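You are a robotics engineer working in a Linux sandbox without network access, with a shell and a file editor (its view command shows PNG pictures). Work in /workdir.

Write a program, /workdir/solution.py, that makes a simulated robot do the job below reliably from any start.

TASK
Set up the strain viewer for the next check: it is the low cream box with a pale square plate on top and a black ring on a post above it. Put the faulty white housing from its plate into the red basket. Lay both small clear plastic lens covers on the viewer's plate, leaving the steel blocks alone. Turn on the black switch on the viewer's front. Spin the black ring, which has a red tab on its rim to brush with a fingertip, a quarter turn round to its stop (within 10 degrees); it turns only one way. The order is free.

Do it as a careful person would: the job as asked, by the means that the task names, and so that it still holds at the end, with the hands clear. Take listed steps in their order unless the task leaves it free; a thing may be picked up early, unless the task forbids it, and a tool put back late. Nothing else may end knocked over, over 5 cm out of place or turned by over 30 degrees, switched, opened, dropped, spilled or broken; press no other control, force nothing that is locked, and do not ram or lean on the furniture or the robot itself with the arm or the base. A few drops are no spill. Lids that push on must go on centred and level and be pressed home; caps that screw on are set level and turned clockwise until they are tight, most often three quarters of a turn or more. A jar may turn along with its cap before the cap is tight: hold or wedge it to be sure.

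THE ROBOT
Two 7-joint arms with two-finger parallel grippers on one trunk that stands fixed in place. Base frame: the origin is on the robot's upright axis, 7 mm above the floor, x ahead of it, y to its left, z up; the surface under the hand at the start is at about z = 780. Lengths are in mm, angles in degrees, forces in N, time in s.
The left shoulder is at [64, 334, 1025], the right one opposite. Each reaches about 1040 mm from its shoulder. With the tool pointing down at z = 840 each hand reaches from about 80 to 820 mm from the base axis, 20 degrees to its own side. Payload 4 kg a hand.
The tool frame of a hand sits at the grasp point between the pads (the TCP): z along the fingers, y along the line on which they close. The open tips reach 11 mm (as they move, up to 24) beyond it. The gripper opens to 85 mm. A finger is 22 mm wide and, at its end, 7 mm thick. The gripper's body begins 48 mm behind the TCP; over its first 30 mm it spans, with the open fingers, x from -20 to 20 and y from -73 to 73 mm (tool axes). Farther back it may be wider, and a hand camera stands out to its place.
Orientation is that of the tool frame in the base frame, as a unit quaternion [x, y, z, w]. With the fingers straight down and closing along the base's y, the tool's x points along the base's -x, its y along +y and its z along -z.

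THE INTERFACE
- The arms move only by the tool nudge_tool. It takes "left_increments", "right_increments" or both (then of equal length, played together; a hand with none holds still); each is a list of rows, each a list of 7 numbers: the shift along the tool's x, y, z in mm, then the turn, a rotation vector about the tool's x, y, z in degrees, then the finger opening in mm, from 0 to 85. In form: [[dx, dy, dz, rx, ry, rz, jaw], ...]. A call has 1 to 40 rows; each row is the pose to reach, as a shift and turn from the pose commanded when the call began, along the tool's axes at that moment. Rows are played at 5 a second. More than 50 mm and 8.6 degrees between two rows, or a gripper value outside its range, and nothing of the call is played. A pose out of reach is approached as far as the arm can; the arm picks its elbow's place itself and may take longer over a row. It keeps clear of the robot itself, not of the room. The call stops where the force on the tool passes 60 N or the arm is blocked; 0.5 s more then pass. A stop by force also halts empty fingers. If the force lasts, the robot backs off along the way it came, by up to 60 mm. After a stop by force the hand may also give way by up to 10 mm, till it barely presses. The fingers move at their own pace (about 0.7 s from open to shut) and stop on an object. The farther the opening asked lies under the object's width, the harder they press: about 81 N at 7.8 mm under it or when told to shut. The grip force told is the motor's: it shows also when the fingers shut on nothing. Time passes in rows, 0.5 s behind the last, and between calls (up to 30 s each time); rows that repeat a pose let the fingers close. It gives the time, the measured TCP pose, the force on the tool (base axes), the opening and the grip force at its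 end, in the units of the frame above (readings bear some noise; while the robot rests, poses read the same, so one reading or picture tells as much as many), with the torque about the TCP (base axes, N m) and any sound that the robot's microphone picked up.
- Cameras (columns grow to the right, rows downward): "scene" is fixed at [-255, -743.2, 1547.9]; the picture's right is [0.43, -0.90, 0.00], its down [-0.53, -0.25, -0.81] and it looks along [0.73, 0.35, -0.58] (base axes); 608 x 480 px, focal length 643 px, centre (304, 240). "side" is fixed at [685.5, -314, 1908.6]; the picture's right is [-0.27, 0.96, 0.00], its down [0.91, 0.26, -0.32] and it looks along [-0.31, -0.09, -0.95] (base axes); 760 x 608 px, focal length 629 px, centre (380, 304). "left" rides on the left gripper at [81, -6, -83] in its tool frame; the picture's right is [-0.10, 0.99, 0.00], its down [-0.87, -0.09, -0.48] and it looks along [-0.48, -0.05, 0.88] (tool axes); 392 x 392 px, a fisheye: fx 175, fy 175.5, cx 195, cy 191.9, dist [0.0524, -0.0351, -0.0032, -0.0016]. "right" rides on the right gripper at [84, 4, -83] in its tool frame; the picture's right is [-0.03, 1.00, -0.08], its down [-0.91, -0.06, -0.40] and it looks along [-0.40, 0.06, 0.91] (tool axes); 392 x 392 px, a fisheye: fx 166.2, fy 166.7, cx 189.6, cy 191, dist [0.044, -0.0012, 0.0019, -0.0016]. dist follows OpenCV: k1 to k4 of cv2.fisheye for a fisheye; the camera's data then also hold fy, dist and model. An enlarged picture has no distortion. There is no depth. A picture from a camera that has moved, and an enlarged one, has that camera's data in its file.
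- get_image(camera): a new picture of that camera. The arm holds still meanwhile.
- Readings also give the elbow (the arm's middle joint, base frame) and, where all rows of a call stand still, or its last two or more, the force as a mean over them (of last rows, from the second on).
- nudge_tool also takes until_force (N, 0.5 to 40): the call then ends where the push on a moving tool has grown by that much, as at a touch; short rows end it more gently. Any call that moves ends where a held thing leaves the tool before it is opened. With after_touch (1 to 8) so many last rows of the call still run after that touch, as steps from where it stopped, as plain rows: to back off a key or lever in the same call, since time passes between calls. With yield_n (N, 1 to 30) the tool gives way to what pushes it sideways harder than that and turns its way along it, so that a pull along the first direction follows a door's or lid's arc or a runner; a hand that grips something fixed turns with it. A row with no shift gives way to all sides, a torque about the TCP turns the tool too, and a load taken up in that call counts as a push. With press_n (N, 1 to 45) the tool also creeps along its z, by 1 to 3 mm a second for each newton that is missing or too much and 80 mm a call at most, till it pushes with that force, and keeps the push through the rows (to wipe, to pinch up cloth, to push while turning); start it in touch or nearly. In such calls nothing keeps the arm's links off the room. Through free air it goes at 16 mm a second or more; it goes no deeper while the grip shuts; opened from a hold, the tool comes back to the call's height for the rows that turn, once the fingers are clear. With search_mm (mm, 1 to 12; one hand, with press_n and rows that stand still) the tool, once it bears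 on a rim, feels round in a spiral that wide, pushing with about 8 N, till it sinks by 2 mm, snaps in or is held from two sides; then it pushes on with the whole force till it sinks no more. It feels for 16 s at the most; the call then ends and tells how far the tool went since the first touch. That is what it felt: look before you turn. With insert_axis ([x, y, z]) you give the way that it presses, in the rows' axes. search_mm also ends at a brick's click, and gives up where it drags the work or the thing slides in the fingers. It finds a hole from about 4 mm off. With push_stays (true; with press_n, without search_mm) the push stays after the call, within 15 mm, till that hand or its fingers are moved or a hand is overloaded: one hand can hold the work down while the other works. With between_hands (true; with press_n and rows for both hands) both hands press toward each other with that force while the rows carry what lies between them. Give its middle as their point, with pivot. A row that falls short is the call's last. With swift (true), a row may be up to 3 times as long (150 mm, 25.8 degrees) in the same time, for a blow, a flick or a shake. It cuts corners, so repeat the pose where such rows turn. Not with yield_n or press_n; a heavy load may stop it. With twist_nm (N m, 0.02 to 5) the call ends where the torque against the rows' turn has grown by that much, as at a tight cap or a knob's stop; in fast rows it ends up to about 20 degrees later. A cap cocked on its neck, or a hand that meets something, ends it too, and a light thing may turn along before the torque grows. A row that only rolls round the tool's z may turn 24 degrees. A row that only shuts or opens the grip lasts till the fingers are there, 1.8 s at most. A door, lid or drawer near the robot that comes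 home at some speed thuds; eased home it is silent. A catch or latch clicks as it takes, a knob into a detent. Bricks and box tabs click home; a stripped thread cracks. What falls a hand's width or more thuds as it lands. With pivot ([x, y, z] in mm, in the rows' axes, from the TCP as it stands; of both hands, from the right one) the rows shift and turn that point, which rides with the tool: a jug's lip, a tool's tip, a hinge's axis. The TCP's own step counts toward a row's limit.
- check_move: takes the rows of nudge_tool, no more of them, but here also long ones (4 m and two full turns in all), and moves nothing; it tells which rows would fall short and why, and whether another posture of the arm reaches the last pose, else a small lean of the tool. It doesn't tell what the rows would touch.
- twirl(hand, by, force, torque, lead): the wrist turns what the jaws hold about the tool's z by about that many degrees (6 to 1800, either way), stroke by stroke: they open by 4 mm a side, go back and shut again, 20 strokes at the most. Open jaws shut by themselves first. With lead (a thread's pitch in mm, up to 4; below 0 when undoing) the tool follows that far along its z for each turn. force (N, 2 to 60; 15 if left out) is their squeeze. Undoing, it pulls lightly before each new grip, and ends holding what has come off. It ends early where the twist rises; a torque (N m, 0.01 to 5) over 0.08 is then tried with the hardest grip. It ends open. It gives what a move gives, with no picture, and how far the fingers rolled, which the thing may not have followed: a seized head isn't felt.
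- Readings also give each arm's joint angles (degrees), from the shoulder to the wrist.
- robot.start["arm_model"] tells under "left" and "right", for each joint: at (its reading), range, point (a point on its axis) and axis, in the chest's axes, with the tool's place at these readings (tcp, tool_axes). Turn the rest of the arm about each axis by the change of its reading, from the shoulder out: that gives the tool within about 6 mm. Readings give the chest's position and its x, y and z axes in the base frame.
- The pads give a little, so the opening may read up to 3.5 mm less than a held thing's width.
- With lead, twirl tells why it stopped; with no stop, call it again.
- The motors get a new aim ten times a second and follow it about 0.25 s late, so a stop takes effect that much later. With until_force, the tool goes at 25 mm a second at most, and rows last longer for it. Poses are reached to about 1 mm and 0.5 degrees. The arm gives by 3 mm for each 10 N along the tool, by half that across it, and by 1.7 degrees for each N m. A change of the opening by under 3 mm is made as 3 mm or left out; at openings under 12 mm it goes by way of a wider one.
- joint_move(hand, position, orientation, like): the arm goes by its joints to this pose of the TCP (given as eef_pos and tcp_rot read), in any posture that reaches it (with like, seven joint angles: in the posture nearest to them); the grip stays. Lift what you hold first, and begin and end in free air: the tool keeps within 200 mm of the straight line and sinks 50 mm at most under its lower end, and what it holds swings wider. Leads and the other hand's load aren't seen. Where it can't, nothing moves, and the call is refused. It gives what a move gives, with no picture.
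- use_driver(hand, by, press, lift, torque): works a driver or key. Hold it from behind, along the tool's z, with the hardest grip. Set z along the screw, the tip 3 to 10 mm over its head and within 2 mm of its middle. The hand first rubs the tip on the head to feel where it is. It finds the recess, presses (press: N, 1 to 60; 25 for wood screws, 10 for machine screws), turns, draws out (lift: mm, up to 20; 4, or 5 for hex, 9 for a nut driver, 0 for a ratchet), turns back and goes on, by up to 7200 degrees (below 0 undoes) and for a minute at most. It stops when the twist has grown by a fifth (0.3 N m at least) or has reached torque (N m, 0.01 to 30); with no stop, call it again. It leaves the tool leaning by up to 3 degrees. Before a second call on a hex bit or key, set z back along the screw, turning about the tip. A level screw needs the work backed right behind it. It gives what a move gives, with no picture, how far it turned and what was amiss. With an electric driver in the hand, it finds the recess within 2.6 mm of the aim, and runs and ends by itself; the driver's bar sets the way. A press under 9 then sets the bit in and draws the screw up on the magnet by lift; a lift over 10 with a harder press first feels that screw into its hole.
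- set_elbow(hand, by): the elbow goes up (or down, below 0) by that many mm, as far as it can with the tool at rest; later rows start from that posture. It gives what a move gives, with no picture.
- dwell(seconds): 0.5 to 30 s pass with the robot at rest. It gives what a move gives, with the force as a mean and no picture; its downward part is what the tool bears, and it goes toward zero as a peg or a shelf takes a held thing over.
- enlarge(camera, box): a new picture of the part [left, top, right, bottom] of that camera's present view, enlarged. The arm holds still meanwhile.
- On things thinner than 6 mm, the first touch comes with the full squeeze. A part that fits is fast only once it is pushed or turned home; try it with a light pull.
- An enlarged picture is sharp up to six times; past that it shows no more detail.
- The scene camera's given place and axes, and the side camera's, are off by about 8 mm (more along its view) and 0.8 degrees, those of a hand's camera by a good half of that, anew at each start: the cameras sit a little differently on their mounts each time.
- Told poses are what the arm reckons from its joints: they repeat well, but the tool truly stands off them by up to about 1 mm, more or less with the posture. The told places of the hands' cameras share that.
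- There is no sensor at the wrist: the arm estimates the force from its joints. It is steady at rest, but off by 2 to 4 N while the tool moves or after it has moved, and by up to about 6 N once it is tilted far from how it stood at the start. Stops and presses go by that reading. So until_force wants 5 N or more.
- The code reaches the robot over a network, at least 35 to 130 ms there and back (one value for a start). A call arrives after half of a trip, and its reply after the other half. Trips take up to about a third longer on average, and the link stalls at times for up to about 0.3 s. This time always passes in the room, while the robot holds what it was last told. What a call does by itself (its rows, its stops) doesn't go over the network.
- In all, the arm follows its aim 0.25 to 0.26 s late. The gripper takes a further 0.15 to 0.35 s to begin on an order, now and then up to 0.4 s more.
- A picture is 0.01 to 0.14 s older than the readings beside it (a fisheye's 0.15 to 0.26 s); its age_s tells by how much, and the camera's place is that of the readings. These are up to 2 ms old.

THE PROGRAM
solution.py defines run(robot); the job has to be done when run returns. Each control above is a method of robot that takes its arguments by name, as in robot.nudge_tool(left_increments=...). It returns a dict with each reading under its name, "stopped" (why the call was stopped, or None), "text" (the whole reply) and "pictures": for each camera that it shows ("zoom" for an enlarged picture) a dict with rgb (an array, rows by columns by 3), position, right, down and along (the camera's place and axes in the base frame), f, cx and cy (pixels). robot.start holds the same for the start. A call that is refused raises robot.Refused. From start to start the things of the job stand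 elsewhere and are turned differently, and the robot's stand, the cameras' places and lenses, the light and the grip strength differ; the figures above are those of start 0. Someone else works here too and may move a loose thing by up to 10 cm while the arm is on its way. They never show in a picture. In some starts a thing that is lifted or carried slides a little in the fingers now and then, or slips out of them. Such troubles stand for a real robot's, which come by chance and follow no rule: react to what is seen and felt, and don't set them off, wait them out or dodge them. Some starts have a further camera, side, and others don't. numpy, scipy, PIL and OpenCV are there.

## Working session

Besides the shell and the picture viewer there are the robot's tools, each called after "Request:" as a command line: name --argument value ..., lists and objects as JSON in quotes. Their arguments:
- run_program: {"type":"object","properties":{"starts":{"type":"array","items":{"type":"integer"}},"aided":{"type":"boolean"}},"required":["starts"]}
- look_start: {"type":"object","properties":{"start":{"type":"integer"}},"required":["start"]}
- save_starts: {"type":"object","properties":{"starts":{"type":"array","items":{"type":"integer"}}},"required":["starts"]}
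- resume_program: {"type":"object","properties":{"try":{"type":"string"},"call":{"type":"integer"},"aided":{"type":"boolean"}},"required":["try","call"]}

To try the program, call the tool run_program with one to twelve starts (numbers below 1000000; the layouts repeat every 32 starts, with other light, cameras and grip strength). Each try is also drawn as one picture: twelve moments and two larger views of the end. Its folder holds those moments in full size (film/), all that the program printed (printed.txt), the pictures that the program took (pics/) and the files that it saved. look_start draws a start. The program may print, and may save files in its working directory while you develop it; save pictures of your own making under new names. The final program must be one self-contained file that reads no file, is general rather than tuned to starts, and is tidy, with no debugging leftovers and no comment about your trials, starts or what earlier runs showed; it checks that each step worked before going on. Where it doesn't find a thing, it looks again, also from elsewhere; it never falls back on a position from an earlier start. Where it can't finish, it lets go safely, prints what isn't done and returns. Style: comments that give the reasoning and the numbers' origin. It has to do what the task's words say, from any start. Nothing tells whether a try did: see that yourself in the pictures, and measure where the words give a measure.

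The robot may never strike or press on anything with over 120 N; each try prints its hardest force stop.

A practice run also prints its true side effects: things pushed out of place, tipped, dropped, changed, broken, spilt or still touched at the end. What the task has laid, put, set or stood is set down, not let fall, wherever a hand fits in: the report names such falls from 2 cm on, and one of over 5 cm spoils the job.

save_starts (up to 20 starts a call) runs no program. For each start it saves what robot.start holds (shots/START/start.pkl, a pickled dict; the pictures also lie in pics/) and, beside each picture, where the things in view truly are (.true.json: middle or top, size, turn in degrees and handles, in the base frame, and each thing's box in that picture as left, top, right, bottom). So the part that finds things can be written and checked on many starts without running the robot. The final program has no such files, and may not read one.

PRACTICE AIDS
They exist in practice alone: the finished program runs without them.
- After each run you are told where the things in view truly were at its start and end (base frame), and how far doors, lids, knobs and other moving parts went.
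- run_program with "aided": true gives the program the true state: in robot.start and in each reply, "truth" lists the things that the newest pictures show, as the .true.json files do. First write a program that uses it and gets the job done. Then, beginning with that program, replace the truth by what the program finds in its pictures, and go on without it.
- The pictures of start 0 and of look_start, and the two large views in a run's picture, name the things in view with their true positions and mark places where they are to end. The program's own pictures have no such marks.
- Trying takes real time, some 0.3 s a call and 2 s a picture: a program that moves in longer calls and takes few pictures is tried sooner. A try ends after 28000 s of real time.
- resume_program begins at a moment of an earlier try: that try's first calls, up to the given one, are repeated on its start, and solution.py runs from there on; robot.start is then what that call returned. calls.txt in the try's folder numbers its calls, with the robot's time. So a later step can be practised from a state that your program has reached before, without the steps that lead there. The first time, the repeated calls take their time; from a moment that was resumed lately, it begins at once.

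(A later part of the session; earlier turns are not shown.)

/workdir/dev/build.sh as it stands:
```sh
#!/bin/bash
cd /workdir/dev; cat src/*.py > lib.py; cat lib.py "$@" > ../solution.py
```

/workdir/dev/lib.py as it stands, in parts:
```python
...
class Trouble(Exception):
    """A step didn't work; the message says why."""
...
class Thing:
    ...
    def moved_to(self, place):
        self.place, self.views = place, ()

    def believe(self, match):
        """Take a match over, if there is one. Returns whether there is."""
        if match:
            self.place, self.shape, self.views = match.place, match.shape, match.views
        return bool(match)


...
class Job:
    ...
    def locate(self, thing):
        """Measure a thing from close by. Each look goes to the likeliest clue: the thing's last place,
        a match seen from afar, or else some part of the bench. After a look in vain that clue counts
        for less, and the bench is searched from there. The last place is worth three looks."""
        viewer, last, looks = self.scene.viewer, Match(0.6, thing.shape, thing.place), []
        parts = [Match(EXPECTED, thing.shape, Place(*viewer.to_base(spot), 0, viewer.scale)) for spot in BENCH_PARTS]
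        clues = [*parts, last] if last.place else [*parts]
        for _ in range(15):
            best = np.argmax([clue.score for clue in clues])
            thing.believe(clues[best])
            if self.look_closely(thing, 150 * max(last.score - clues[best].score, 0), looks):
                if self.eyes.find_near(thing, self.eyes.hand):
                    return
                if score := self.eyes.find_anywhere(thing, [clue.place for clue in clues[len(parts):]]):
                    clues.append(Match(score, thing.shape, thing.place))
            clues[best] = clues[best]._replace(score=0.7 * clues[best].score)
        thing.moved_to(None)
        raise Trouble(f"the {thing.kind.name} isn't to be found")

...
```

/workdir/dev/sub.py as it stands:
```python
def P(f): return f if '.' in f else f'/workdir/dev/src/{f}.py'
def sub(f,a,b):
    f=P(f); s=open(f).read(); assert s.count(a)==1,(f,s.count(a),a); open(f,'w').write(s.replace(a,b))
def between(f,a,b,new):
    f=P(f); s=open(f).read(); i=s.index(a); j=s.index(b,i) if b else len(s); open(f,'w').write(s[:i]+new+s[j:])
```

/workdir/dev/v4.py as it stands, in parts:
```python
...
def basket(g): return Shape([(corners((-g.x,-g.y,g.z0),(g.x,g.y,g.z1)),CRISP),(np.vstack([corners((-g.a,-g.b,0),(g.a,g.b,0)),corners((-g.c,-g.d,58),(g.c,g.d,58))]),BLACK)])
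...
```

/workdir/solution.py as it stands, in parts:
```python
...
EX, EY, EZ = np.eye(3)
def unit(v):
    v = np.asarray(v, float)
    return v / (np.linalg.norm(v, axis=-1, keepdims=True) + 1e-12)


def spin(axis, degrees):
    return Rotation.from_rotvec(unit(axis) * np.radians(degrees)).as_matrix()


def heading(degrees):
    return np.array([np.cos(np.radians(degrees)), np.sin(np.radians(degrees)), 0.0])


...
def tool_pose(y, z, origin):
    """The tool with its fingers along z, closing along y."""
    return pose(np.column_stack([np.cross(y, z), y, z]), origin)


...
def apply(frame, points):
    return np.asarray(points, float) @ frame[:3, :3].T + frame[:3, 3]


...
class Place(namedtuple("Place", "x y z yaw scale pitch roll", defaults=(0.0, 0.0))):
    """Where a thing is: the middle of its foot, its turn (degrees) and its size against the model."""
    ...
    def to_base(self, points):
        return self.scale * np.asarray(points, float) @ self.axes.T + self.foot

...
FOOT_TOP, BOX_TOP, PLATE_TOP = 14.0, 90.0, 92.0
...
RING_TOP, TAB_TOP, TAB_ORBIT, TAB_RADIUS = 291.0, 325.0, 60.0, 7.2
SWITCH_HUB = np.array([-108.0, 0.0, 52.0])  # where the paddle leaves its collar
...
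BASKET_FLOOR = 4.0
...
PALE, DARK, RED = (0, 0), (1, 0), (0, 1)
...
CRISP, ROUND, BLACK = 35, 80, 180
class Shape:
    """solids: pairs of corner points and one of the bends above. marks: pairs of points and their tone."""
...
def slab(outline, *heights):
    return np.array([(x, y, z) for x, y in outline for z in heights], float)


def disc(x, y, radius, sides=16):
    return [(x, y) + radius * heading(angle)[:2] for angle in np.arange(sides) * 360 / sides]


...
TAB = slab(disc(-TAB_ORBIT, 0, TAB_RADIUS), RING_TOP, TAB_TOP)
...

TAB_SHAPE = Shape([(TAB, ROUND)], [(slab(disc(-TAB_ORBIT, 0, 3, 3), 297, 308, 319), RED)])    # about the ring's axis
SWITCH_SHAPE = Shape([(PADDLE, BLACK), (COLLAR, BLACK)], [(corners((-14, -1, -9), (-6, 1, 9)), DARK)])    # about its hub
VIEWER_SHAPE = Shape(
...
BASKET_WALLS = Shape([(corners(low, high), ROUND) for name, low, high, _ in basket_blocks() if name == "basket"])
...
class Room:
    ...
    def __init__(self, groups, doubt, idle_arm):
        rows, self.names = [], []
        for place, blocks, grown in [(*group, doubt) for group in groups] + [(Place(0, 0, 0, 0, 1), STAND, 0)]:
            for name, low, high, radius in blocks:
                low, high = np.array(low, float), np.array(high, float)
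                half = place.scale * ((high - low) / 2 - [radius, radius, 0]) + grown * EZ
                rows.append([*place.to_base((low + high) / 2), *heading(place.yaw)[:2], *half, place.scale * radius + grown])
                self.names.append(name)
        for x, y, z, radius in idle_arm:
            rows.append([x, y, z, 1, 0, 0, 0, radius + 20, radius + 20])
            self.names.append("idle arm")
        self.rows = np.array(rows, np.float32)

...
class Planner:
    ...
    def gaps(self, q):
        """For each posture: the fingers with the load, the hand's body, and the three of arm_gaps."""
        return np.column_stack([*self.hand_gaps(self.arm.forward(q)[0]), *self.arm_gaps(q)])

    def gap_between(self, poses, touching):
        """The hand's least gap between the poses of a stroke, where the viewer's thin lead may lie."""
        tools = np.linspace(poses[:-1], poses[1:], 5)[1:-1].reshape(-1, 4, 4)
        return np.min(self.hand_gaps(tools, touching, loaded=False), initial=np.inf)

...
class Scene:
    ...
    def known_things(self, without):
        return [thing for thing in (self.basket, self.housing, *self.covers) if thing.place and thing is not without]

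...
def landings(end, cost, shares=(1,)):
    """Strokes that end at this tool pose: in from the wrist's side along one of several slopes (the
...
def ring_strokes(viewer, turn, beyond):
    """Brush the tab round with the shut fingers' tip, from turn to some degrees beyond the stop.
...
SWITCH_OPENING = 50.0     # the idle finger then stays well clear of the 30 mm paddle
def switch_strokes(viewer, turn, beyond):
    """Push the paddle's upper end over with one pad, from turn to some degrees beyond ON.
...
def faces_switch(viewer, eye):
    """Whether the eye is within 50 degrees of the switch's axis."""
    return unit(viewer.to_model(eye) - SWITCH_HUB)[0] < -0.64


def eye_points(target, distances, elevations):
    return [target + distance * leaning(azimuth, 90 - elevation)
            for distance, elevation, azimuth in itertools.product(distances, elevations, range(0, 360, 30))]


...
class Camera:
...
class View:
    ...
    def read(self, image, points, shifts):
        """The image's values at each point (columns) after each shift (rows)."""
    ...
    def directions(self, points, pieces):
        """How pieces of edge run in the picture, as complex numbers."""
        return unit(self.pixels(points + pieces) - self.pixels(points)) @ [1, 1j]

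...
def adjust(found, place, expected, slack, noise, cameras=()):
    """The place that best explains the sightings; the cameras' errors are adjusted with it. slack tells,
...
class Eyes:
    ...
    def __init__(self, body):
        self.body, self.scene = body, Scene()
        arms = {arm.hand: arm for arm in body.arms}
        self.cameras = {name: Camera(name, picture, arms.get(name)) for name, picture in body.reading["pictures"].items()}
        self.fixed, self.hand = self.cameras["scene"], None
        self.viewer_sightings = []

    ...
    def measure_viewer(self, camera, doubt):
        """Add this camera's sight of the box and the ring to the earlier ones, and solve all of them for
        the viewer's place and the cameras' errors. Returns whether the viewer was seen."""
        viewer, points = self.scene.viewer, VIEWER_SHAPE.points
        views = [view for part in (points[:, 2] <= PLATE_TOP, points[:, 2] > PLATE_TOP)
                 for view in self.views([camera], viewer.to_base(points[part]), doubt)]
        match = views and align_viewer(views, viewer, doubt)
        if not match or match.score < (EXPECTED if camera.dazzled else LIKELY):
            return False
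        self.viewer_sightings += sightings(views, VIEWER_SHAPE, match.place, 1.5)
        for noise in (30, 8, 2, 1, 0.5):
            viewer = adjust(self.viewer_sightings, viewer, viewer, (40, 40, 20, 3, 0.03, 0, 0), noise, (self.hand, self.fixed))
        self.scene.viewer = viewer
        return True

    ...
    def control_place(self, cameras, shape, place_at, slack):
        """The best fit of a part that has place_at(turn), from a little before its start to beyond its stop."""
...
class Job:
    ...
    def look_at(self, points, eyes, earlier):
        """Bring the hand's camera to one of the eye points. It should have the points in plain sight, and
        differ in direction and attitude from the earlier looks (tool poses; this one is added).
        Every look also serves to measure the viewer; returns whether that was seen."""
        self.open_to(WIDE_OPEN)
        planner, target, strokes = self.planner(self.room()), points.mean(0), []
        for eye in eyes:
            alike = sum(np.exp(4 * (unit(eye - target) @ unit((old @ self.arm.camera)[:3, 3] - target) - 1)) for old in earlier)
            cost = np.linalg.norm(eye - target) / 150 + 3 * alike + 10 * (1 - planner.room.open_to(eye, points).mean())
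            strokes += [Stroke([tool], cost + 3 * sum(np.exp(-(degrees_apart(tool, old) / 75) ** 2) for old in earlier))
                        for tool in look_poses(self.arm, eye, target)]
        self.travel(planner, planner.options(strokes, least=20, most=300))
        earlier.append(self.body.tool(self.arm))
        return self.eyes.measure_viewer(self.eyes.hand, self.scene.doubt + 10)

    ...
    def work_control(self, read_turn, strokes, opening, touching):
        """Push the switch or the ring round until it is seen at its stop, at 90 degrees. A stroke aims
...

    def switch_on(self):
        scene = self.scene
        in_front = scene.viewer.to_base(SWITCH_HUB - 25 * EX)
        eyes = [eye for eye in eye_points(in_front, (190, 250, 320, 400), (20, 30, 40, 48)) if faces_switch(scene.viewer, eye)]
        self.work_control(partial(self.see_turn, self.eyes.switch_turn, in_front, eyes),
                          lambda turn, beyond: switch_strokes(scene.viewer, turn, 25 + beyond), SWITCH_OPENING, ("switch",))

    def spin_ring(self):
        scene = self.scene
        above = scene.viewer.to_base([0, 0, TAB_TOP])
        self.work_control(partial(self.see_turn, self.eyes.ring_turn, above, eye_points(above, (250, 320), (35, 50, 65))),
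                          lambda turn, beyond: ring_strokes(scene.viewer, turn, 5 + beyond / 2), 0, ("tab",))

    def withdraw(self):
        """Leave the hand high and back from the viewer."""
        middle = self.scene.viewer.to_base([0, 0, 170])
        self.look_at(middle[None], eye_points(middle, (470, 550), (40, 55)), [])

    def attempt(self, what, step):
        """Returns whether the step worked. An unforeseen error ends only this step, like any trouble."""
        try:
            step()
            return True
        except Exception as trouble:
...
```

```bash
cd /workdir/dev && cat src/60_camera.py src/65_match.py
```

```text
# ----------------------------------------------------------------------------------------------
# Cameras. All looking is done in enlarged pictures: they are sharper and have no distortion.
# ----------------------------------------------------------------------------------------------


class Camera:
    def __init__(self, name, picture, arm=None):
        self.name, self.arm, self.told = name, arm, told_pose(picture)
        self.size = np.array(picture["rgb"].shape[1::-1])
        self.focal = np.array([picture["f"], picture.get("fy", picture["f"])])
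        self.centre = np.array([picture["cx"], picture["cy"]])
        self.fisheye = picture["dist"] if picture.get("model") == "fisheye" else None
        # How it truly sits against its told place (mm and degrees in its own axes), and the stated size of that.
        self.error = np.zeros(6)
        self.slack = np.array([8, 8, 14, 0.8, 0.8, 0.8]) * (0.5 if arm else 1)
        self.dazzled = False     # whether a quarter of a picture has been burnt out, so that pale parts may vanish

    def corrected(self, told):
        return told @ pose(Rotation.from_rotvec(self.error[3:], degrees=True).as_matrix(), self.error[:3])

    def now(self, reading):
        return self.corrected(self.arm.read_pose(reading) @ self.arm.camera if self.arm else self.told)

    def pixels(self, slopes):
        """Where rays with these slopes against the camera's axis lie in the whole picture."""
        if self.fisheye is not None:
            angle = np.arctan(np.linalg.norm(slopes, axis=-1, keepdims=True))
            slopes = unit(slopes) * angle * np.polyval([*self.fisheye[::-1], 1], angle ** 2)
        return self.centre + self.focal * slopes

    def box(self, reading, points):
        """The part of the picture to enlarge for these points, or None if they are out of view. Beyond
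        a slope of 1.6 an enlarged picture is too stretched to be of use; past six times nothing is gained."""
        local = apply(np.linalg.inv(self.now(reading)), points)
        slopes = np.clip(local[:, :2] / np.maximum(local[:, 2:], 1), -1.6, 1.6)
        pixels = np.clip(self.pixels(slopes), 0, self.size)
        if local[:, 2].max() < 30 or np.ptp(slopes, axis=0).min() < 0.01 or np.ptp(pixels, axis=0).min() < 6:
            return None
        # A fisheye's box is widened till it holds its own straightened corners, so the innermost ones count.
        frame = self.pixels(corners(slopes.min(0), slopes.max(0))).reshape(2, 2, 2)
        low = np.clip([frame[0, :, 0].max(), frame[:, 0, 1].max()], 0, self.size)
        high = np.clip([frame[1, :, 0].min(), frame[:, 1, 1].min()], 0, self.size)
        half = np.maximum(high - low, self.size / 8) / 2
        middle = np.clip((low + high) / 2, half, self.size - half)
        return np.round([*(middle - half), *(middle + half)]).astype(int).tolist()


def blur(image, sigma):
    return cv2.GaussianBlur(image, (0, 0), sigma)


class View:
    """A picture without distortion. robot: spheres round the robot's parts as they stood.
    screens: pairs of a shape and its place that may hide what is sought."""

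    def __init__(self, camera, picture, robot, screens=()):
        self.camera, self.told, self.robot, self.screens = camera, told_pose(picture), robot, screens
        self.lens = np.array([[picture["f"], 0, picture["cx"] - 0.5], [0, picture["f"], picture["cy"] - 0.5], [0, 0, 1]])
        self.rgb = picture["rgb"].astype(np.float32)
        self.size = np.array(self.rgb.shape[1::-1])
        self.fields = {}

    @property
    def eye(self):
        return apply(self.told, self.camera.error[:3])

    def rays(self, points):
        """Pixels times depth, and depth."""
        return apply(np.linalg.inv(self.camera.corrected(self.told)), points) @ self.lens.T

    def pixels(self, points):
        rays = self.rays(points)
        return rays[..., :2] / np.maximum(rays[..., 2:], 1)

    def per_mm(self, points):
        return self.lens[0, 0] / max(np.median(self.rays(points)[:, 2]), 30)

    def outline(self, shape, place, count):
        points, pieces = shape.edges(place.to_model(self.eye), count)
        return place.to_base(points), place.scale * pieces @ place.axes.T

    @cached_property
    def unexplained(self):
        """0 within about 1 mm of the screens' own edges, which could pass for a thing's; 1 elsewhere."""
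        mask = np.ones(self.size[::-1], np.uint8)
        for shape, place in self.screens:
            points, pieces = self.outline(shape, place, 800)
            ends = np.stack([points - pieces / 2, points + pieces / 2], axis=1)[self.frames(points)]
            if len(ends):
                width = int(2 * self.per_mm(ends[:, 0])) + 2
                cv2.polylines(mask, list(self.pixels(ends).round().astype(np.int32)), False, 0, width)
        return mask

    def frames(self, points):
        pixels = self.pixels(points)
        return ((pixels > 2) & (pixels < self.size - 3)).all(1) & (self.rays(points)[:, 2] > 30)

    def shows(self, points):
        shown = self.frames(points)
        to_robot, radii = self.robot[:, :3] - self.eye, self.robot[:, 3]
        along, distance = unit(points - self.eye) @ to_robot.T, np.linalg.norm(points - self.eye, axis=1)
        shown &= ~((along > radii) & (along < distance[:, None]) & ((to_robot ** 2).sum(1) - along ** 2 < radii ** 2)).any(1)
        for shape, place in self.screens:
            shown &= ~shape.hides(place.to_model(self.eye), place.to_model(points))
        return shown

    def read(self, image, points, shifts):
        """The image's values at each point (columns) after each shift (rows)."""
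        rays = self.rays(points).astype(np.float32).T[:, None]
        rays = rays + (self.rays(shifts) - self.rays(np.zeros(3))).astype(np.float32).T[:, :, None]
        u, v = rays[:2] / np.maximum(rays[2], 1) + 0.5
        width, height = self.size.tolist()
        at = np.clip(v, 0, height - 1).astype(np.int32) * width + np.clip(u, 0, width - 1).astype(np.int32)
        return image.reshape(width * height, *image.shape[2:]).take(at, axis=0)

    @cached_property
    def tones(self):
        """How dark and how red each pixel is, from 0 to 1. Black parts have under 0.35 of the bench's
        brightness. In red ones red exceeds the other colours by over 0.5 of itself; a colour cast gives 0.2."""
        rgb = blur(self.rgb, 0.8)
        brightness = rgb.max(2)
        red = np.clip(((rgb[..., 0] - rgb[..., 1:].max(2)) / (rgb[..., 0] + 12) - 0.25) / 0.15, 0, 1)
        dark = np.clip((0.55 - brightness / (np.percentile(brightness, 80) + 1)) / 0.2, 0, 1)
        return np.pad(np.dstack([dark * (1 - red), red])[1:-1, 1:-1], ((1, 1), (1, 1), (0, 0)), constant_values=0.15)

    def keep_red_outlines(self):
        """Wipe out all edges but those round red things. They get the faint contrast of a pale part,
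        and are softened, since colour bleeds by a pixel or so."""
        red = binary_fill_holes(self.tones[..., 1] > 0.5)[..., None]
        self.tones, self.rgb = red * np.float32(RED), blur(red * np.float32([4, 4, 4]), 1.2)

    def edge_field(self, sigma):
        """For each pixel a complex number: its phase is twice the direction across the edge, its size
        goes to 1 on any edge that stands out of the grain, however faint. Soft shading is taken off,
        but only where that lessens the slope: else every strong edge would get a false one on each side."""
        sigma = 1.26 ** round(np.log(max(sigma, 0.8)) / np.log(1.26))
        if sigma not in self.fields:
            fine, soft = (cv2.Sobel(image, -1, 1, 0) + 1j * cv2.Sobel(image, -1, 0, 1)
                          for image in (blur(self.rgb, sigma), blur(self.rgb, 3 * sigma)))
            sharp = fine - 0.85 * soft
            energies = [(np.abs(slope) ** 2).sum(2) for slope in (fine, sharp)]
            slope, energy = np.where(np.less(*energies)[..., None], fine, sharp), np.minimum(*energies)
            grain = np.percentile(energy[::4, ::4], 35) + (0.2 / sigma) ** 2
            field = (slope ** 2).sum(2) / (np.maximum(energy, blur(energy, 1.5 * sigma)) + 4 * grain)
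            self.fields[sigma] = np.pad(field[1:-1, 1:-1], 1).astype(np.complex64) * self.unexplained
        return self.fields[sigma]

    def directions(self, points, pieces):
        """How pieces of edge run in the picture, as complex numbers."""
        return unit(self.pixels(points + pieces) - self.pixels(points)) @ [1, 1j]

    def edge_evidence(self, points, pieces, shifts, grain):
        """For each piece of edge after each shift: 1 where the picture has such an edge, -1 where it has
        one across it, and 0 where it has none. Clutter thus adds up to nothing. grain is the blur in mm;
        it sets how exactly the edges have to lie."""
        field = self.edge_field(grain * self.per_mm(points))
        return (self.read(field, points, shifts) * np.conj(-self.directions(points, pieces) ** 2).astype(np.complex64)).real

    def nearest_edges(self, points, pieces, reach):
        """Look up to reach mm across each piece of edge. Returns where an edge is, the direction across
        it (mm per pixel) and whether there is one. Averaging along the piece brings out faint edges."""
        pixels, per_mm = self.pixels(points), self.per_mm(points)
        along = self.pixels(points + pieces) - pixels
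        across = unit(along[:, ::-1] * [1, -1])
        reach = max(reach * per_mm, 2)
        steps = np.arange(-reach - 3, reach + 3, 0.5)
        strips = (pixels[:, None, None] + along[:, None, None] * np.linspace(-0.5, 0.5, 7)[:, None, None]
                  + across[:, None, None] * steps[:, None]).astype(np.float32)
        colours = cv2.remap(self.rgb, strips.reshape(len(points), -1, 2), None, cv2.INTER_LINEAR,
                            borderMode=cv2.BORDER_REPLICATE).reshape(len(points), 7, -1, 3).mean(1)
        slope = np.linalg.norm(gaussian_filter1d(colours, 2, axis=1, order=1), axis=2)
        grain = np.percentile(slope, 25) + 0.02
        before, peak, after, steps = slope[:, :-2], slope[:, 1:-1], slope[:, 2:], steps[1:-1]
        merit = (peak > before) & (peak >= after) & (peak > 2 * grain) & (np.abs(steps) <= reach)
        merit = merit * peak / (peak + 6 * grain) * np.exp(-0.7 * (steps / reach) ** 2)
        best = np.arange(len(points)), merit.argmax(1)
        offset = steps[best[1]] + 0.25 * (after - before)[best] / np.maximum((2 * peak - before - after)[best], 1e-6)
        return pixels + across * offset[:, None], across / per_mm, merit[best] > 0


# ----------------------------------------------------------------------------------------------
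# Matching shapes to pictures: a coarse sweep over places, then an exact fit, then a verdict.
# ----------------------------------------------------------------------------------------------

# score: from 0 for chance to 1 for a perfect match. length: mm of edge that it was taken over.
Match = namedtuple("Match", "score shape place length views", defaults=(1.0, ()))
NO_SHIFT = np.zeros((1, 3))

# A right match scores 0.4 to 0.8, less in glare. The best of the many wrong ones that a whole
# bench offers reaches about 0.35, so less proof is asked for at a place where a thing is expected.
EXPECTED, LIKELY, SURE = 0.28, 0.37, 0.47


def grid(low, high, step):
    return np.stack(np.meshgrid(*(np.arange(a, b + 1e-6, step) for a, b in zip(low, high))), -1).reshape(-1, len(low))


def tone_match(view, shape, place, shifts):
    """From 0 to 1, for each shift (rows) and each of the shape's marks."""
    tones = view.read(view.tones, place.to_base(shape.marks[:, :3]), shifts)
    return 1 - np.abs(tones - shape.marks[:, 3:].astype(np.float32)).max(2)


def sweep(view, shape, place, shifts, grain):
    """How well the shape matches after each shift from the place. Edges are only read where the tones fit."""
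    score = np.ones(len(shifts))
    if len(shape.marks):
        score = tone_match(view, shape, place, shifts).mean(1)
        score = (score > 0.65) * score ** 2
    if score.any():
        points, pieces = view.outline(shape, place, 90)
        score[score > 0] *= view.edge_evidence(points, pieces, shifts[score > 0], grain).mean(1) if len(points) else 0
    return score


def best_matches(view, guesses, shifts, grain, most, apart):
    """The best few among the guesses (shape and place) after any shift, no two of them close together."""
    scores = np.array([sweep(view, shape, place, shifts, grain) for shape, place in guesses])
    which, scores, matches = scores.argmax(0), scores.max(0), []
    while len(matches) < most and scores.max() > 0:
        i = scores.argmax()
        shape, place = guesses[which[i]]
        matches.append(Match(scores[i], shape, place.moved(shifts[i])))
        scores[np.linalg.norm(shifts - shifts[i], axis=1) < apart] = 0
    return matches


def ranked(matches):
    """Of two equally good matches, the one that explains more edges is the likelier."""
    return sorted(matches, key=lambda match: (0.2 - match.score) * match.length)


def first_sure(batches, least=LIKELY):
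    """Go through lists of matches until one is beyond doubt. Returns the best so far, or None."""
    good = []
    for batch in batches:
        good = ranked([*good, *(match for match in batch if match.score > least)])
        if good and good[0].score > SURE:
            break
    return good[0] if good else None


def verdict(view, shape, place, grain, enough=0.5):
    """The match over what isn't hidden; enough is the share of the shape that has to be in view for a
    full score. Edges that fall together count once. A long line or a corner of something else can match
    much of a small shape, so the worse half of it, cut in any direction, counts as much as the whole."""
    points, pieces = view.outline(shape, place, 300)
    shown = view.shows(points) & (view.read(view.unexplained, points, NO_SHIFT)[0] > 0)
    if shown.sum() < 10:
        return Match(0.0, shape, place)
    evidence = view.edge_evidence(points[shown], pieces[shown], NO_SHIFT, grain)[0]
    spots = view.pixels(points[shown]) @ [1, 1j] / view.per_mm(points)
    spread = max(np.linalg.norm(pieces[0]), 4 * grain)
    lengths = spread / np.exp(-np.pi * np.abs((spots[:, None] - spots) / spread) ** 2 / 2).sum(1)
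    ways, cuts = view.directions(points[shown], pieces[shown]), np.exp(1j * np.radians(np.arange(0, 360, 30)))[:, None]
    halves = lengths * (np.vstack([(spots - spots.mean()) * cuts, ways ** 2 * cuts]).real > 0)
    score = (lengths @ evidence / lengths.sum() + (halves @ evidence / (halves.sum(1) + 1e-9)).min()) / 2
    score *= min(shown.mean() / enough, 1)
    if len(shape.marks):
        shown = view.shows(place.to_base(shape.marks[:, :3]))
        score *= tone_match(view, shape, place, NO_SHIFT)[0] @ shown / max(shown.sum(), 1)
    return Match(score, shape, place, lengths.sum())


def sightings(views, shape, place, reach):
    """For each view: points of the shape, where they are seen, and the direction in which that counts."""
    found = []
    for view in views:
        points, pieces = view.outline(shape, place, int(60 + 1.5 * shape.size.max()))
        shown = view.shows(points)
        if shown.any():
            pixels, across, seen = view.nearest_edges(points[shown], pieces[shown], reach)
            found.append((view, place.to_model(points[shown][seen]), pixels[seen], across[seen]))
    return found


def adjust(found, place, expected, slack, noise, cameras=()):
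    """The place that best explains the sightings; the cameras' errors are adjusted with it. slack tells,
    for each of a place's numbers, how far it may be from the expected one. Sightings that are off by
    more than noise (mm) count less and less."""
    usual = np.concatenate([expected, np.zeros(6 * len(cameras))])
    slack = np.concatenate([slack, *(camera.slack for camera in cameras)]) + 1e-9
    values = np.concatenate([place, *(camera.error for camera in cameras)])

    def misfits(numbers):
        for camera, error in zip(cameras, numbers[7:].reshape(-1, 6)):
            camera.error = error
        return np.concatenate([[], *(((view.pixels(Place(*numbers[:7]).to_base(points)) - pixels) * across).sum(1)
                                     for view, points, pixels, across in found)]) / noise

    misfit, off, step = misfits(values), (values - usual) / slack, np.zeros(len(values))
    effect = np.column_stack([misfits(values + change) - misfit for change in np.diag(slack / 100)]) * 100
    for _ in range(8):
        # Neighbouring points on an edge err together, so some six of them count as one.
        weighted = effect.T / (1 + (misfit + effect @ step) ** 2) ** 1.5 / 6
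        step = -np.linalg.solve(weighted @ effect + np.eye(len(values)), weighted @ misfit + off)
    misfits(values + slack * step)
    return Place(*(values + slack * step)[:7])


def fit(views, shape, place, slack, reach, expected=None):
    """Draw the shape on to the pictures' edges, looking for them ever closer by."""
    expected = expected or place
    for reach in np.geomspace(reach, 1.0, 5):
        place = adjust(sightings(views, shape, place, reach), place, expected, slack, reach / 2.5)
    return place


def viewer_matches(view, middles, step):
    """Sweep squares of 300 mm in steps of so many mm and degrees. The bench is the higher the larger the
    workplace is. Since the box is square, each quarter turn gets a match of its own."""
    matches, shifts = [], grid((-150, -150, 0), (150, 150, 0), step)
    for scale, (x, y) in itertools.product(np.linspace(0.91, 1.09, 70 // step), middles):
        place = Place(x, y, BENCH_HEIGHT * scale, 0, scale)
        likely = shifts[tone_match(view, VIEWER_SHAPE, place, shifts).mean(1) > 0.6]
        for quarter in range(0, 360, 90) if len(likely) else ():
            guesses = [(VIEWER_SHAPE, place._replace(yaw=quarter + yaw)) for yaw in range(0, 90, step)]
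            matches += best_matches(view, guesses, likely, 0.4 * step, 1, 50)
    return ranked(matches)


def align_viewer(views, place, doubt):
    """The viewer as one camera sees it, that camera's error included, from a place that may be off by
    doubt mm. The bevels give it many parallel edges, and a fit may catch the wrong ones; a second,
    finer sweep sets that right."""
    matches = []
    for size, step, turn in ((doubt, 5, 3), (8, 2, 1)):
        shifts = grid([-size] * 3, [size] * 3, step)
        for yaw in (place.yaw - turn, place.yaw, place.yaw + turn):
            turned = Place(*place.foot, yaw, place.scale)
            evidence = sum(view.edge_evidence(*view.outline(VIEWER_SHAPE, turned, 200), shifts, 0.4 * step).sum(1)
                           for view in views)
            guess = turned.moved(shifts[evidence.argmax()])
            fitted = fit(views, VIEWER_SHAPE, guess, (30, 30, 20, 5, 0.02, 1.5, 1.5), step + 1)
            score = max(verdict(view, VIEWER_SHAPE, fitted, 0.8).score for view in views)
            matches = ranked([*matches, Match(score, VIEWER_SHAPE, fitted)])
        place = matches[0].place
    return matches[0]


def on_its_bench(place, eye):
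    """A larger viewer farther from the eye looks the same. This is the one whose size suits its height."""
    stretch = eye[2] / (BENCH_HEIGHT * place.scale + eye[2] - place.z)
    return Place(*(eye + stretch * (place.foot - eye)), place.yaw, stretch * place.scale)


def fit_thing(views, kind, shape, guess, enough=0.5):
    """Its height is known from what it lies on; it may be canted by the plate's edge of 2 mm."""
    place = fit(views, shape, guess, (8, 8, 0.7, 8, 0, 1.5, 1.5), 1.2 * kind.step)
    return verdict(views[-1], shape, place, kind.grain, enough)._replace(views=views)


def thing_matches(view, kind, feet, scale, beliefs=()):
    """The best fits of a thing that lies at one of these points, on any face and turned any way, or
    as one of the beliefs has it. A coarse sweep often prefers a wrong turn, so the best matches in each
    sector of 45 degrees are swept again finely."""
    def turned(shape, place, turns):
        return [(shape, place._replace(yaw=place.yaw + turn)) for turn in turns]

    feet = feet[view.shows(feet + kind.shapes[0].size[2] * EZ)] if len(feet) > 400 else feet
    if not len(feet):
        return []
    step, middle, guesses = kind.step, Place(*feet.mean(0), 0, scale), list(beliefs)
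    shifts, nudges = feet - middle.foot, step / 3 * grid((-2, -2, 0), (2, 2, 0), 1)
    for shape in kind.shapes:
        fine = []
        for sector in np.arange(0, kind.period, 9).reshape(-1, 5):
            for rough in best_matches(view, turned(shape, middle, sector), shifts, step / 3, 3, 1.5 * step):
                fine += best_matches(view, turned(shape, rough.place, range(-6, 7, 3)), nudges, step / 6, 1, step)
        guesses += ranked(fine)[:3]
    enough = 0.5 if kind is BASKET else 0.75     # without a colour to go by, half of an outline proves little
    return ranked(fit_thing([view], kind, guess.shape, guess.place, enough) for guess in guesses)
```

```bash
cd /workdir/dev && python3 - <<'E'
from sub import *
sub('80_job','''        thing.moved_to(None)
        raise Trouble(f"the {thing.kind.name} isn't to be found")''','''        # A thing that was seen or set down may well be there still; where a fallen one lies is unknown.
        thing.believe(last._replace(place=None) if thing.fallen else last)
        raise Trouble(f"the {thing.kind.name} isn't to be found")''')
E
./build.sh; awk 'length>120 {print FILENAME": "FNR": "length": "$0}' src/*.py; python3 -m pyflakes lib.py 2>&1 | head
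```

```text
src/35_looks.py: 37: 123:             hidden |= np.where(rate < 0, crossing, 0).max(1, initial=0) < np.where(rate > 0, crossing, 1).min(1, initial=1)
src/35_looks.py: 88: 121: SWITCH_SHAPE = Shape([(PADDLE, BLACK), (COLLAR, BLACK)], [(corners((-14, -1, -9), (-6, 1, 9)), DARK)])    # about its hub
src/40_plan.py: 25: 125:                 rows.append([*place.to_base((low + high) / 2), *heading(place.yaw)[:2], *half, place.scale * radius + grown])
src/40_plan.py: 122: 124:         clear = (i for i in np.argsort(cost) if gaps[:, i].min() >= least and self.gap_between(poses[i], touching) >= least)
src/45_scene.py: 50: 126:         things = [(BASKET_WALLS if thing is self.basket else thing.shape, thing.place) for thing in self.known_things(sought)]
src/45_scene.py: 67: 125:         heights = np.select([np.maximum(abs(x), abs(y)) < 96, (100 < x) & (x < 160) & (abs(y) < 120)], [PLATE_TOP, FOOT_TOP])
src/45_scene.py: 121: 121:         return [(Place(*basket.to_base([x, y, BASKET_FLOOR]), basket.yaw + turn, basket.scale), np.hypot(x, 2 * y) / 200)
src/50_strokes.py: 174: 122:     return [tool_pose(spin(sight, roll) @ unit(np.cross(sight, EZ)), sight, eye) @ from_ray for roll in range(0, 360, 45)]
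src/60_camera.py: 58: 121:         self.lens = np.array([[picture["f"], 0, picture["cx"] - 0.5], [0, picture["f"], picture["cy"] - 0.5], [0, 0, 1]])
src/60_camera.py: 102: 125:         shown &= ~((along > radii) & (along < distance[:, None]) & ((to_robot ** 2).sum(1) - along ** 2 < radii ** 2)).any(1)
src/60_camera.py: 157: 124:         return (self.read(field, points, shifts) * np.conj(-self.directions(points, pieces) ** 2).astype(np.complex64)).real
src/70_eyes.py: 12: 122:         self.cameras = {name: Camera(name, picture, arms.get(name)) for name, picture in body.reading["pictures"].items()}
src/70_eyes.py: 61: 127:             viewer = adjust(self.viewer_sightings, viewer, viewer, (40, 40, 20, 3, 0.03, 0, 0), noise, (self.hand, self.fixed))
src/70_eyes.py: 102: 126:         squares = [(self.hand, last), *itertools.product([self.fixed], middles), *itertools.product([self.hand], middles[1:])]
src/70_eyes.py: 147: 128:         place = self.control_place([self.hand], SWITCH_SHAPE, lambda turn: hub._replace(roll=turn - 45), (2, 2, 2, 0, 0, 0, 15))
src/80_job.py: 124: 128:             alike = sum(np.exp(4 * (unit(eye - target) @ unit((old @ self.arm.camera)[:3, 3] - target) - 1)) for old in earlier)
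src/80_job.py: 183: 122:             self.look_at(around, eye_points(place.foot, size[0] + doubt + np.array([190, 260, 350]), elevations), earlier)
src/80_job.py: 229: 122:             strokes += landings(end, cost + np.linalg.norm(apply(end, -self.arm.wrist * EZ) - wrist) / 250, (0.2, 0.5, 1))
src/80_job.py: 484: 127:         eyes = [eye for eye in eye_points(in_front, (190, 250, 320, 400), (20, 30, 40, 48)) if faces_switch(scene.viewer, eye)]
src/80_job.py: 486: 124:                           lambda turn, beyond: switch_strokes(scene.viewer, turn, 25 + beyond), SWITCH_OPENING, ("switch",))
src/80_job.py: 491: 122:         self.work_control(partial(self.see_turn, self.eyes.ring_turn, above, eye_points(above, (250, 320), (35, 50, 65))),
python3.13: No module named pyflakes
```

```bash
cd /workdir/dev && diff -r src src_033; sed -n 1,5p src/80_job.py >/dev/null; awk 'length>120' src/*.py | wc -l
```

```text
diff -r src/45_scene.py src_033/45_scene.py
107,109c107,108
<         """The harm if a load fell from these tool poses. It grows with the fall, and toward the bench's
<         edges. The plate's middle catches a fall, but the edges of the box and of its foot, 100 and
<         120 mm out, throw a hard part outward by some one and a half times its fall."""
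---
>         """The harm if a load fell from these tool poses. Hard parts bounce about as far as they
>         fall, so it is the greater the nearer the bench's edges are. The plate's middle catches a fall."""
111,115c110,111
<         out = np.maximum(abs(x), abs(y))
<         fall = z - 25 - PLATE_TOP * np.clip((90 - out) / 40, 0, 1)     # it hangs 25 mm low
<         thrown = 1 + np.minimum(fall, 120) / 80 * np.exp(-((out - 115) / 38) ** 4)
<         near_edge = np.exp((BENCH[0] - thrown * x) / 90) + np.exp((BENCH[1] - thrown * y) / 90)
<         return (fall / 60) ** 2 * (1 + 8 * near_edge)
---
>         fall = z - 25 - PLATE_TOP * np.clip((90 - np.maximum(abs(x), abs(y))) / 40, 0, 1)     # it hangs 25 mm low
>         return (fall / 60) ** 2 * (1 + 8 * np.exp((BENCH[0] - x) / 90) + 8 * np.exp((BENCH[1] - y) / 90))
diff -r src/80_job.py src_033/80_job.py
204,205c204
<         # A thing that was seen or set down may well be there still; where a fallen one lies is unknown.
<         thing.believe(last._replace(place=None) if thing.fallen else last)
---
>         thing.believe(last)
21
```

```bash
cd /workdir/dev && python3 - <<'E'
from sub import *
sub('35_looks','''            hidden |= np.where(rate < 0, crossing, 0).max(1, initial=0) < np.where(rate > 0, crossing, 1).min(1, initial=1)
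''','''            enters = np.where(rate < 0, crossing, 0).max(1, initial=0)
            leaves = np.where(rate > 0, crossing, 1).min(1, initial=1)
            hidden |= enters < leaves
''')
sub('35_looks','''TAB_SHAPE = Shape([(TAB, ROUND)], [(slab(disc(-TAB_ORBIT, 0, 3, 3), 297, 308, 319), RED)])    # about the ring's axis
''','''# The tab is given about the ring's axis, the switch about its hub.
TAB_SHAPE = Shape([(TAB, ROUND)], [(slab(disc(-TAB_ORBIT, 0, 3, 3), 297, 308, 319), RED)])
''')
sub('35_looks','''DARK)])    # about its hub''','''DARK)])''')
sub('40_plan','''                half = place.scale * ((high - low) / 2 - [radius, radius, 0]) + grown * EZ
                rows.append([*place.to_base((low + high) / 2), *heading(place.yaw)[:2], *half, place.scale * radius + grown])
''','''                middle = place.to_base((low + high) / 2)
                half = place.scale * ((high - low) / 2 - [radius, radius, 0]) + grown * EZ
                rows.append([*middle, *heading(place.yaw)[:2], *half, place.scale * radius + grown])
''')
sub('40_plan','''        clear = (i for i in np.argsort(cost) if gaps[:, i].min() >= least and self.gap_between(poses[i], touching) >= least)
''','''        clear = (i for i in np.argsort(cost)
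                 if gaps[:, i].min() >= least and self.gap_between(poses[i], touching) >= least)
''')
sub('45_scene','''        things = [(BASKET_WALLS if thing is self.basket else thing.shape, thing.place) for thing in self.known_things(sought)]
''','''        things = [(BASKET_WALLS if thing is self.basket else thing.shape, thing.place)
                  for thing in self.known_things(sought)]
''')
sub('45_scene','''        heights = np.select([np.maximum(abs(x), abs(y)) < 96, (100 < x) & (x < 160) & (abs(y) < 120)], [PLATE_TOP, FOOT_TOP])
''','''        on_box, on_foot = np.maximum(abs(x), abs(y)) < 96, (100 < x) & (x < 160) & (abs(y) < 120)
        heights = np.select([on_box, on_foot], [PLATE_TOP, FOOT_TOP])
''')
sub('45_scene','''        return [(Place(*basket.to_base([x, y, BASKET_FLOOR]), basket.yaw + turn, basket.scale), np.hypot(x, 2 * y) / 200)
''','''        return [(Place(*basket.to_base([x, y, BASKET_FLOOR]), basket.yaw + turn, basket.scale),
                 np.hypot(x, 2 * y) / 200)
''')
sub('50_strokes','''    return [tool_pose(spin(sight, roll) @ unit(np.cross(sight, EZ)), sight, eye) @ from_ray for roll in range(0, 360, 45)]
''','''    level = unit(np.cross(sight, EZ))
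    return [tool_pose(spin(sight, roll) @ level, sight, eye) @ from_ray for roll in range(0, 360, 45)]
''')
sub('60_camera','''        self.lens = np.array([[picture["f"], 0, picture["cx"] - 0.5], [0, picture["f"], picture["cy"] - 0.5], [0, 0, 1]])
''','''        f, cx, cy = picture["f"], picture["cx"] - 0.5, picture["cy"] - 0.5     # counted from the first pixel's middle
        self.lens = np.array([[f, 0, cx], [0, f, cy], [0, 0, 1]])
''')
sub('60_camera','''        shown &= ~((along > radii) & (along < distance[:, None]) & ((to_robot ** 2).sum(1) - along ** 2 < radii ** 2)).any(1)
''','''        on_ray = (to_robot ** 2).sum(1) - along ** 2 < radii ** 2
        shown &= ~(on_ray & (along > radii) & (along < distance[:, None])).any(1)
''')
sub('60_camera','''        return (self.read(field, points, shifts) * np.conj(-self.directions(points, pieces) ** 2).astype(np.complex64)).real
''','''        expected = -self.directions(points, pieces) ** 2
        return (self.read(field, points, shifts) * np.conj(expected).astype(np.complex64)).real
''')
sub('70_eyes','''        arms = {arm.hand: arm for arm in body.arms}
        self.cameras = {name: Camera(name, picture, arms.get(name)) for name, picture in body.reading["pictures"].items()}
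''','''        arms, pictures = {arm.hand: arm for arm in body.arms}, body.reading["pictures"]
        self.cameras = {name: Camera(name, picture, arms.get(name)) for name, picture in pictures.items()}
''')
sub('70_eyes','''        for noise in (30, 8, 2, 1, 0.5):
            viewer = adjust(self.viewer_sightings, viewer, viewer, (40, 40, 20, 3, 0.03, 0, 0), noise, (self.hand, self.fixed))
''','''        slack = (40, 40, 20, 3, 0.03, 0, 0)     # it stands level
        for noise in (30, 8, 2, 1, 0.5):
            viewer = adjust(self.viewer_sightings, viewer, viewer, slack, noise, (self.hand, self.fixed))
''')
sub('70_eyes','''        squares = [(self.hand, last), *itertools.product([self.fixed], middles), *itertools.product([self.hand], middles[1:])]
''','''        by_hand, by_fixed = ([(camera, middle) for middle in middles] for camera in (self.hand, self.fixed))
        squares = [by_hand[0], *by_fixed, *by_hand[1:]]
''')
sub('70_eyes','''        place = self.control_place([self.hand], SWITCH_SHAPE, lambda turn: hub._replace(roll=turn - 45), (2, 2, 2, 0, 0, 0, 15))
''','''        place = self.control_place([self.hand], SWITCH_SHAPE, lambda turn: hub._replace(roll=turn - 45),
                                   (2, 2, 2, 0, 0, 0, 15))
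''')
sub('80_job','''        for eye in eyes:
            alike = sum(np.exp(4 * (unit(eye - target) @ unit((old @ self.arm.camera)[:3, 3] - target) - 1)) for old in earlier)
''','''        sides = [unit((old @ self.arm.camera)[:3, 3] - target) for old in earlier]
        for eye in eyes:
            alike = sum(np.exp(4 * (unit(eye - target) @ side - 1)) for side in sides)
''')
sub('80_job','''        try:
            self.look_at(around, eye_points(place.foot, size[0] + doubt + np.array([190, 260, 350]), elevations), earlier)
''','''        distances = size[0] + doubt + np.array([190, 260, 350])
        try:
            self.look_at(around, eye_points(place.foot, distances, elevations), earlier)
''')
between('80_job','    def switch_on(self):','    def withdraw(self):','''    def switch_on(self):
        scene = self.scene

        def strokes(turn, beyond):
            return switch_strokes(scene.viewer, turn, 25 + beyond)

        in_front = scene.viewer.to_base(SWITCH_HUB - 25 * EX)
        eyes = eye_points(in_front, (190, 250, 320, 400), (20, 30, 40, 48))
        eyes = [eye for eye in eyes if faces_switch(scene.viewer, eye)]
        read_turn = partial(self.see_turn, self.eyes.switch_turn, in_front, eyes)
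        self.work_control(read_turn, strokes, SWITCH_OPENING, ("switch",))

    def spin_ring(self):
        scene = self.scene

        def strokes(turn, beyond):
            return ring_strokes(scene.viewer, turn, 5 + beyond / 2)

        above = scene.viewer.to_base([0, 0, TAB_TOP])
        read_turn = partial(self.see_turn, self.eyes.ring_turn, above, eye_points(above, (250, 320), (35, 50, 65)))
        self.work_control(read_turn, strokes, 0, ("tab",))

''')
E
./build.sh; awk 'length>120 {print FILENAME": "FNR": "length": "$0}' src/*.py; grep -n -i -E "start [0-9]|trial|debug|earlier run|open\(|pickle|truth" ../solution.py; export OMP_NUM_THREADS=1 OPENBLAS_NUM_THREADS=1; python3 fake.py 3 & python3 fake.py 27; wait; ./build.sh dbg.py
```

```text
src/80_job.py: 231: 122:             strokes += landings(end, cost + np.linalg.norm(apply(end, -self.arm.wrist * EZ) - wrist) / 250, (0.2, 0.5, 1))
The strain viewer is set up.
  LAYOUT 3 None [(41, -52, -274), (-220, -77, -208), (215, -17, -336)] h18 l7 l8 sim 193 cpu 52
The strain viewer is set up.
  LAYOUT 27 None [(-26, 60, -47), (-53, -149, 31), (323, 53, 10)] h- h10 h12 l9 l15 sim 234 cpu 72
```

```bash
cd /workdir/dev && python3 - <<'E'
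from sub import *
sub('80_job','''            strokes += landings(end, cost + np.linalg.norm(apply(end, -self.arm.wrist * EZ) - wrist) / 250, (0.2, 0.5, 1))
''','''            carry = np.linalg.norm(apply(end, -self.arm.wrist * EZ) - wrist)
            strokes += landings(end, cost + carry / 250, (0.2, 0.5, 1))
''')
E
./build.sh dbg.py; python3 -m py_compile ../solution.py && awk 'length>120' src/*.py | wc -l; rm -rf src_035; cp -r src src_035
```

```text
0
```

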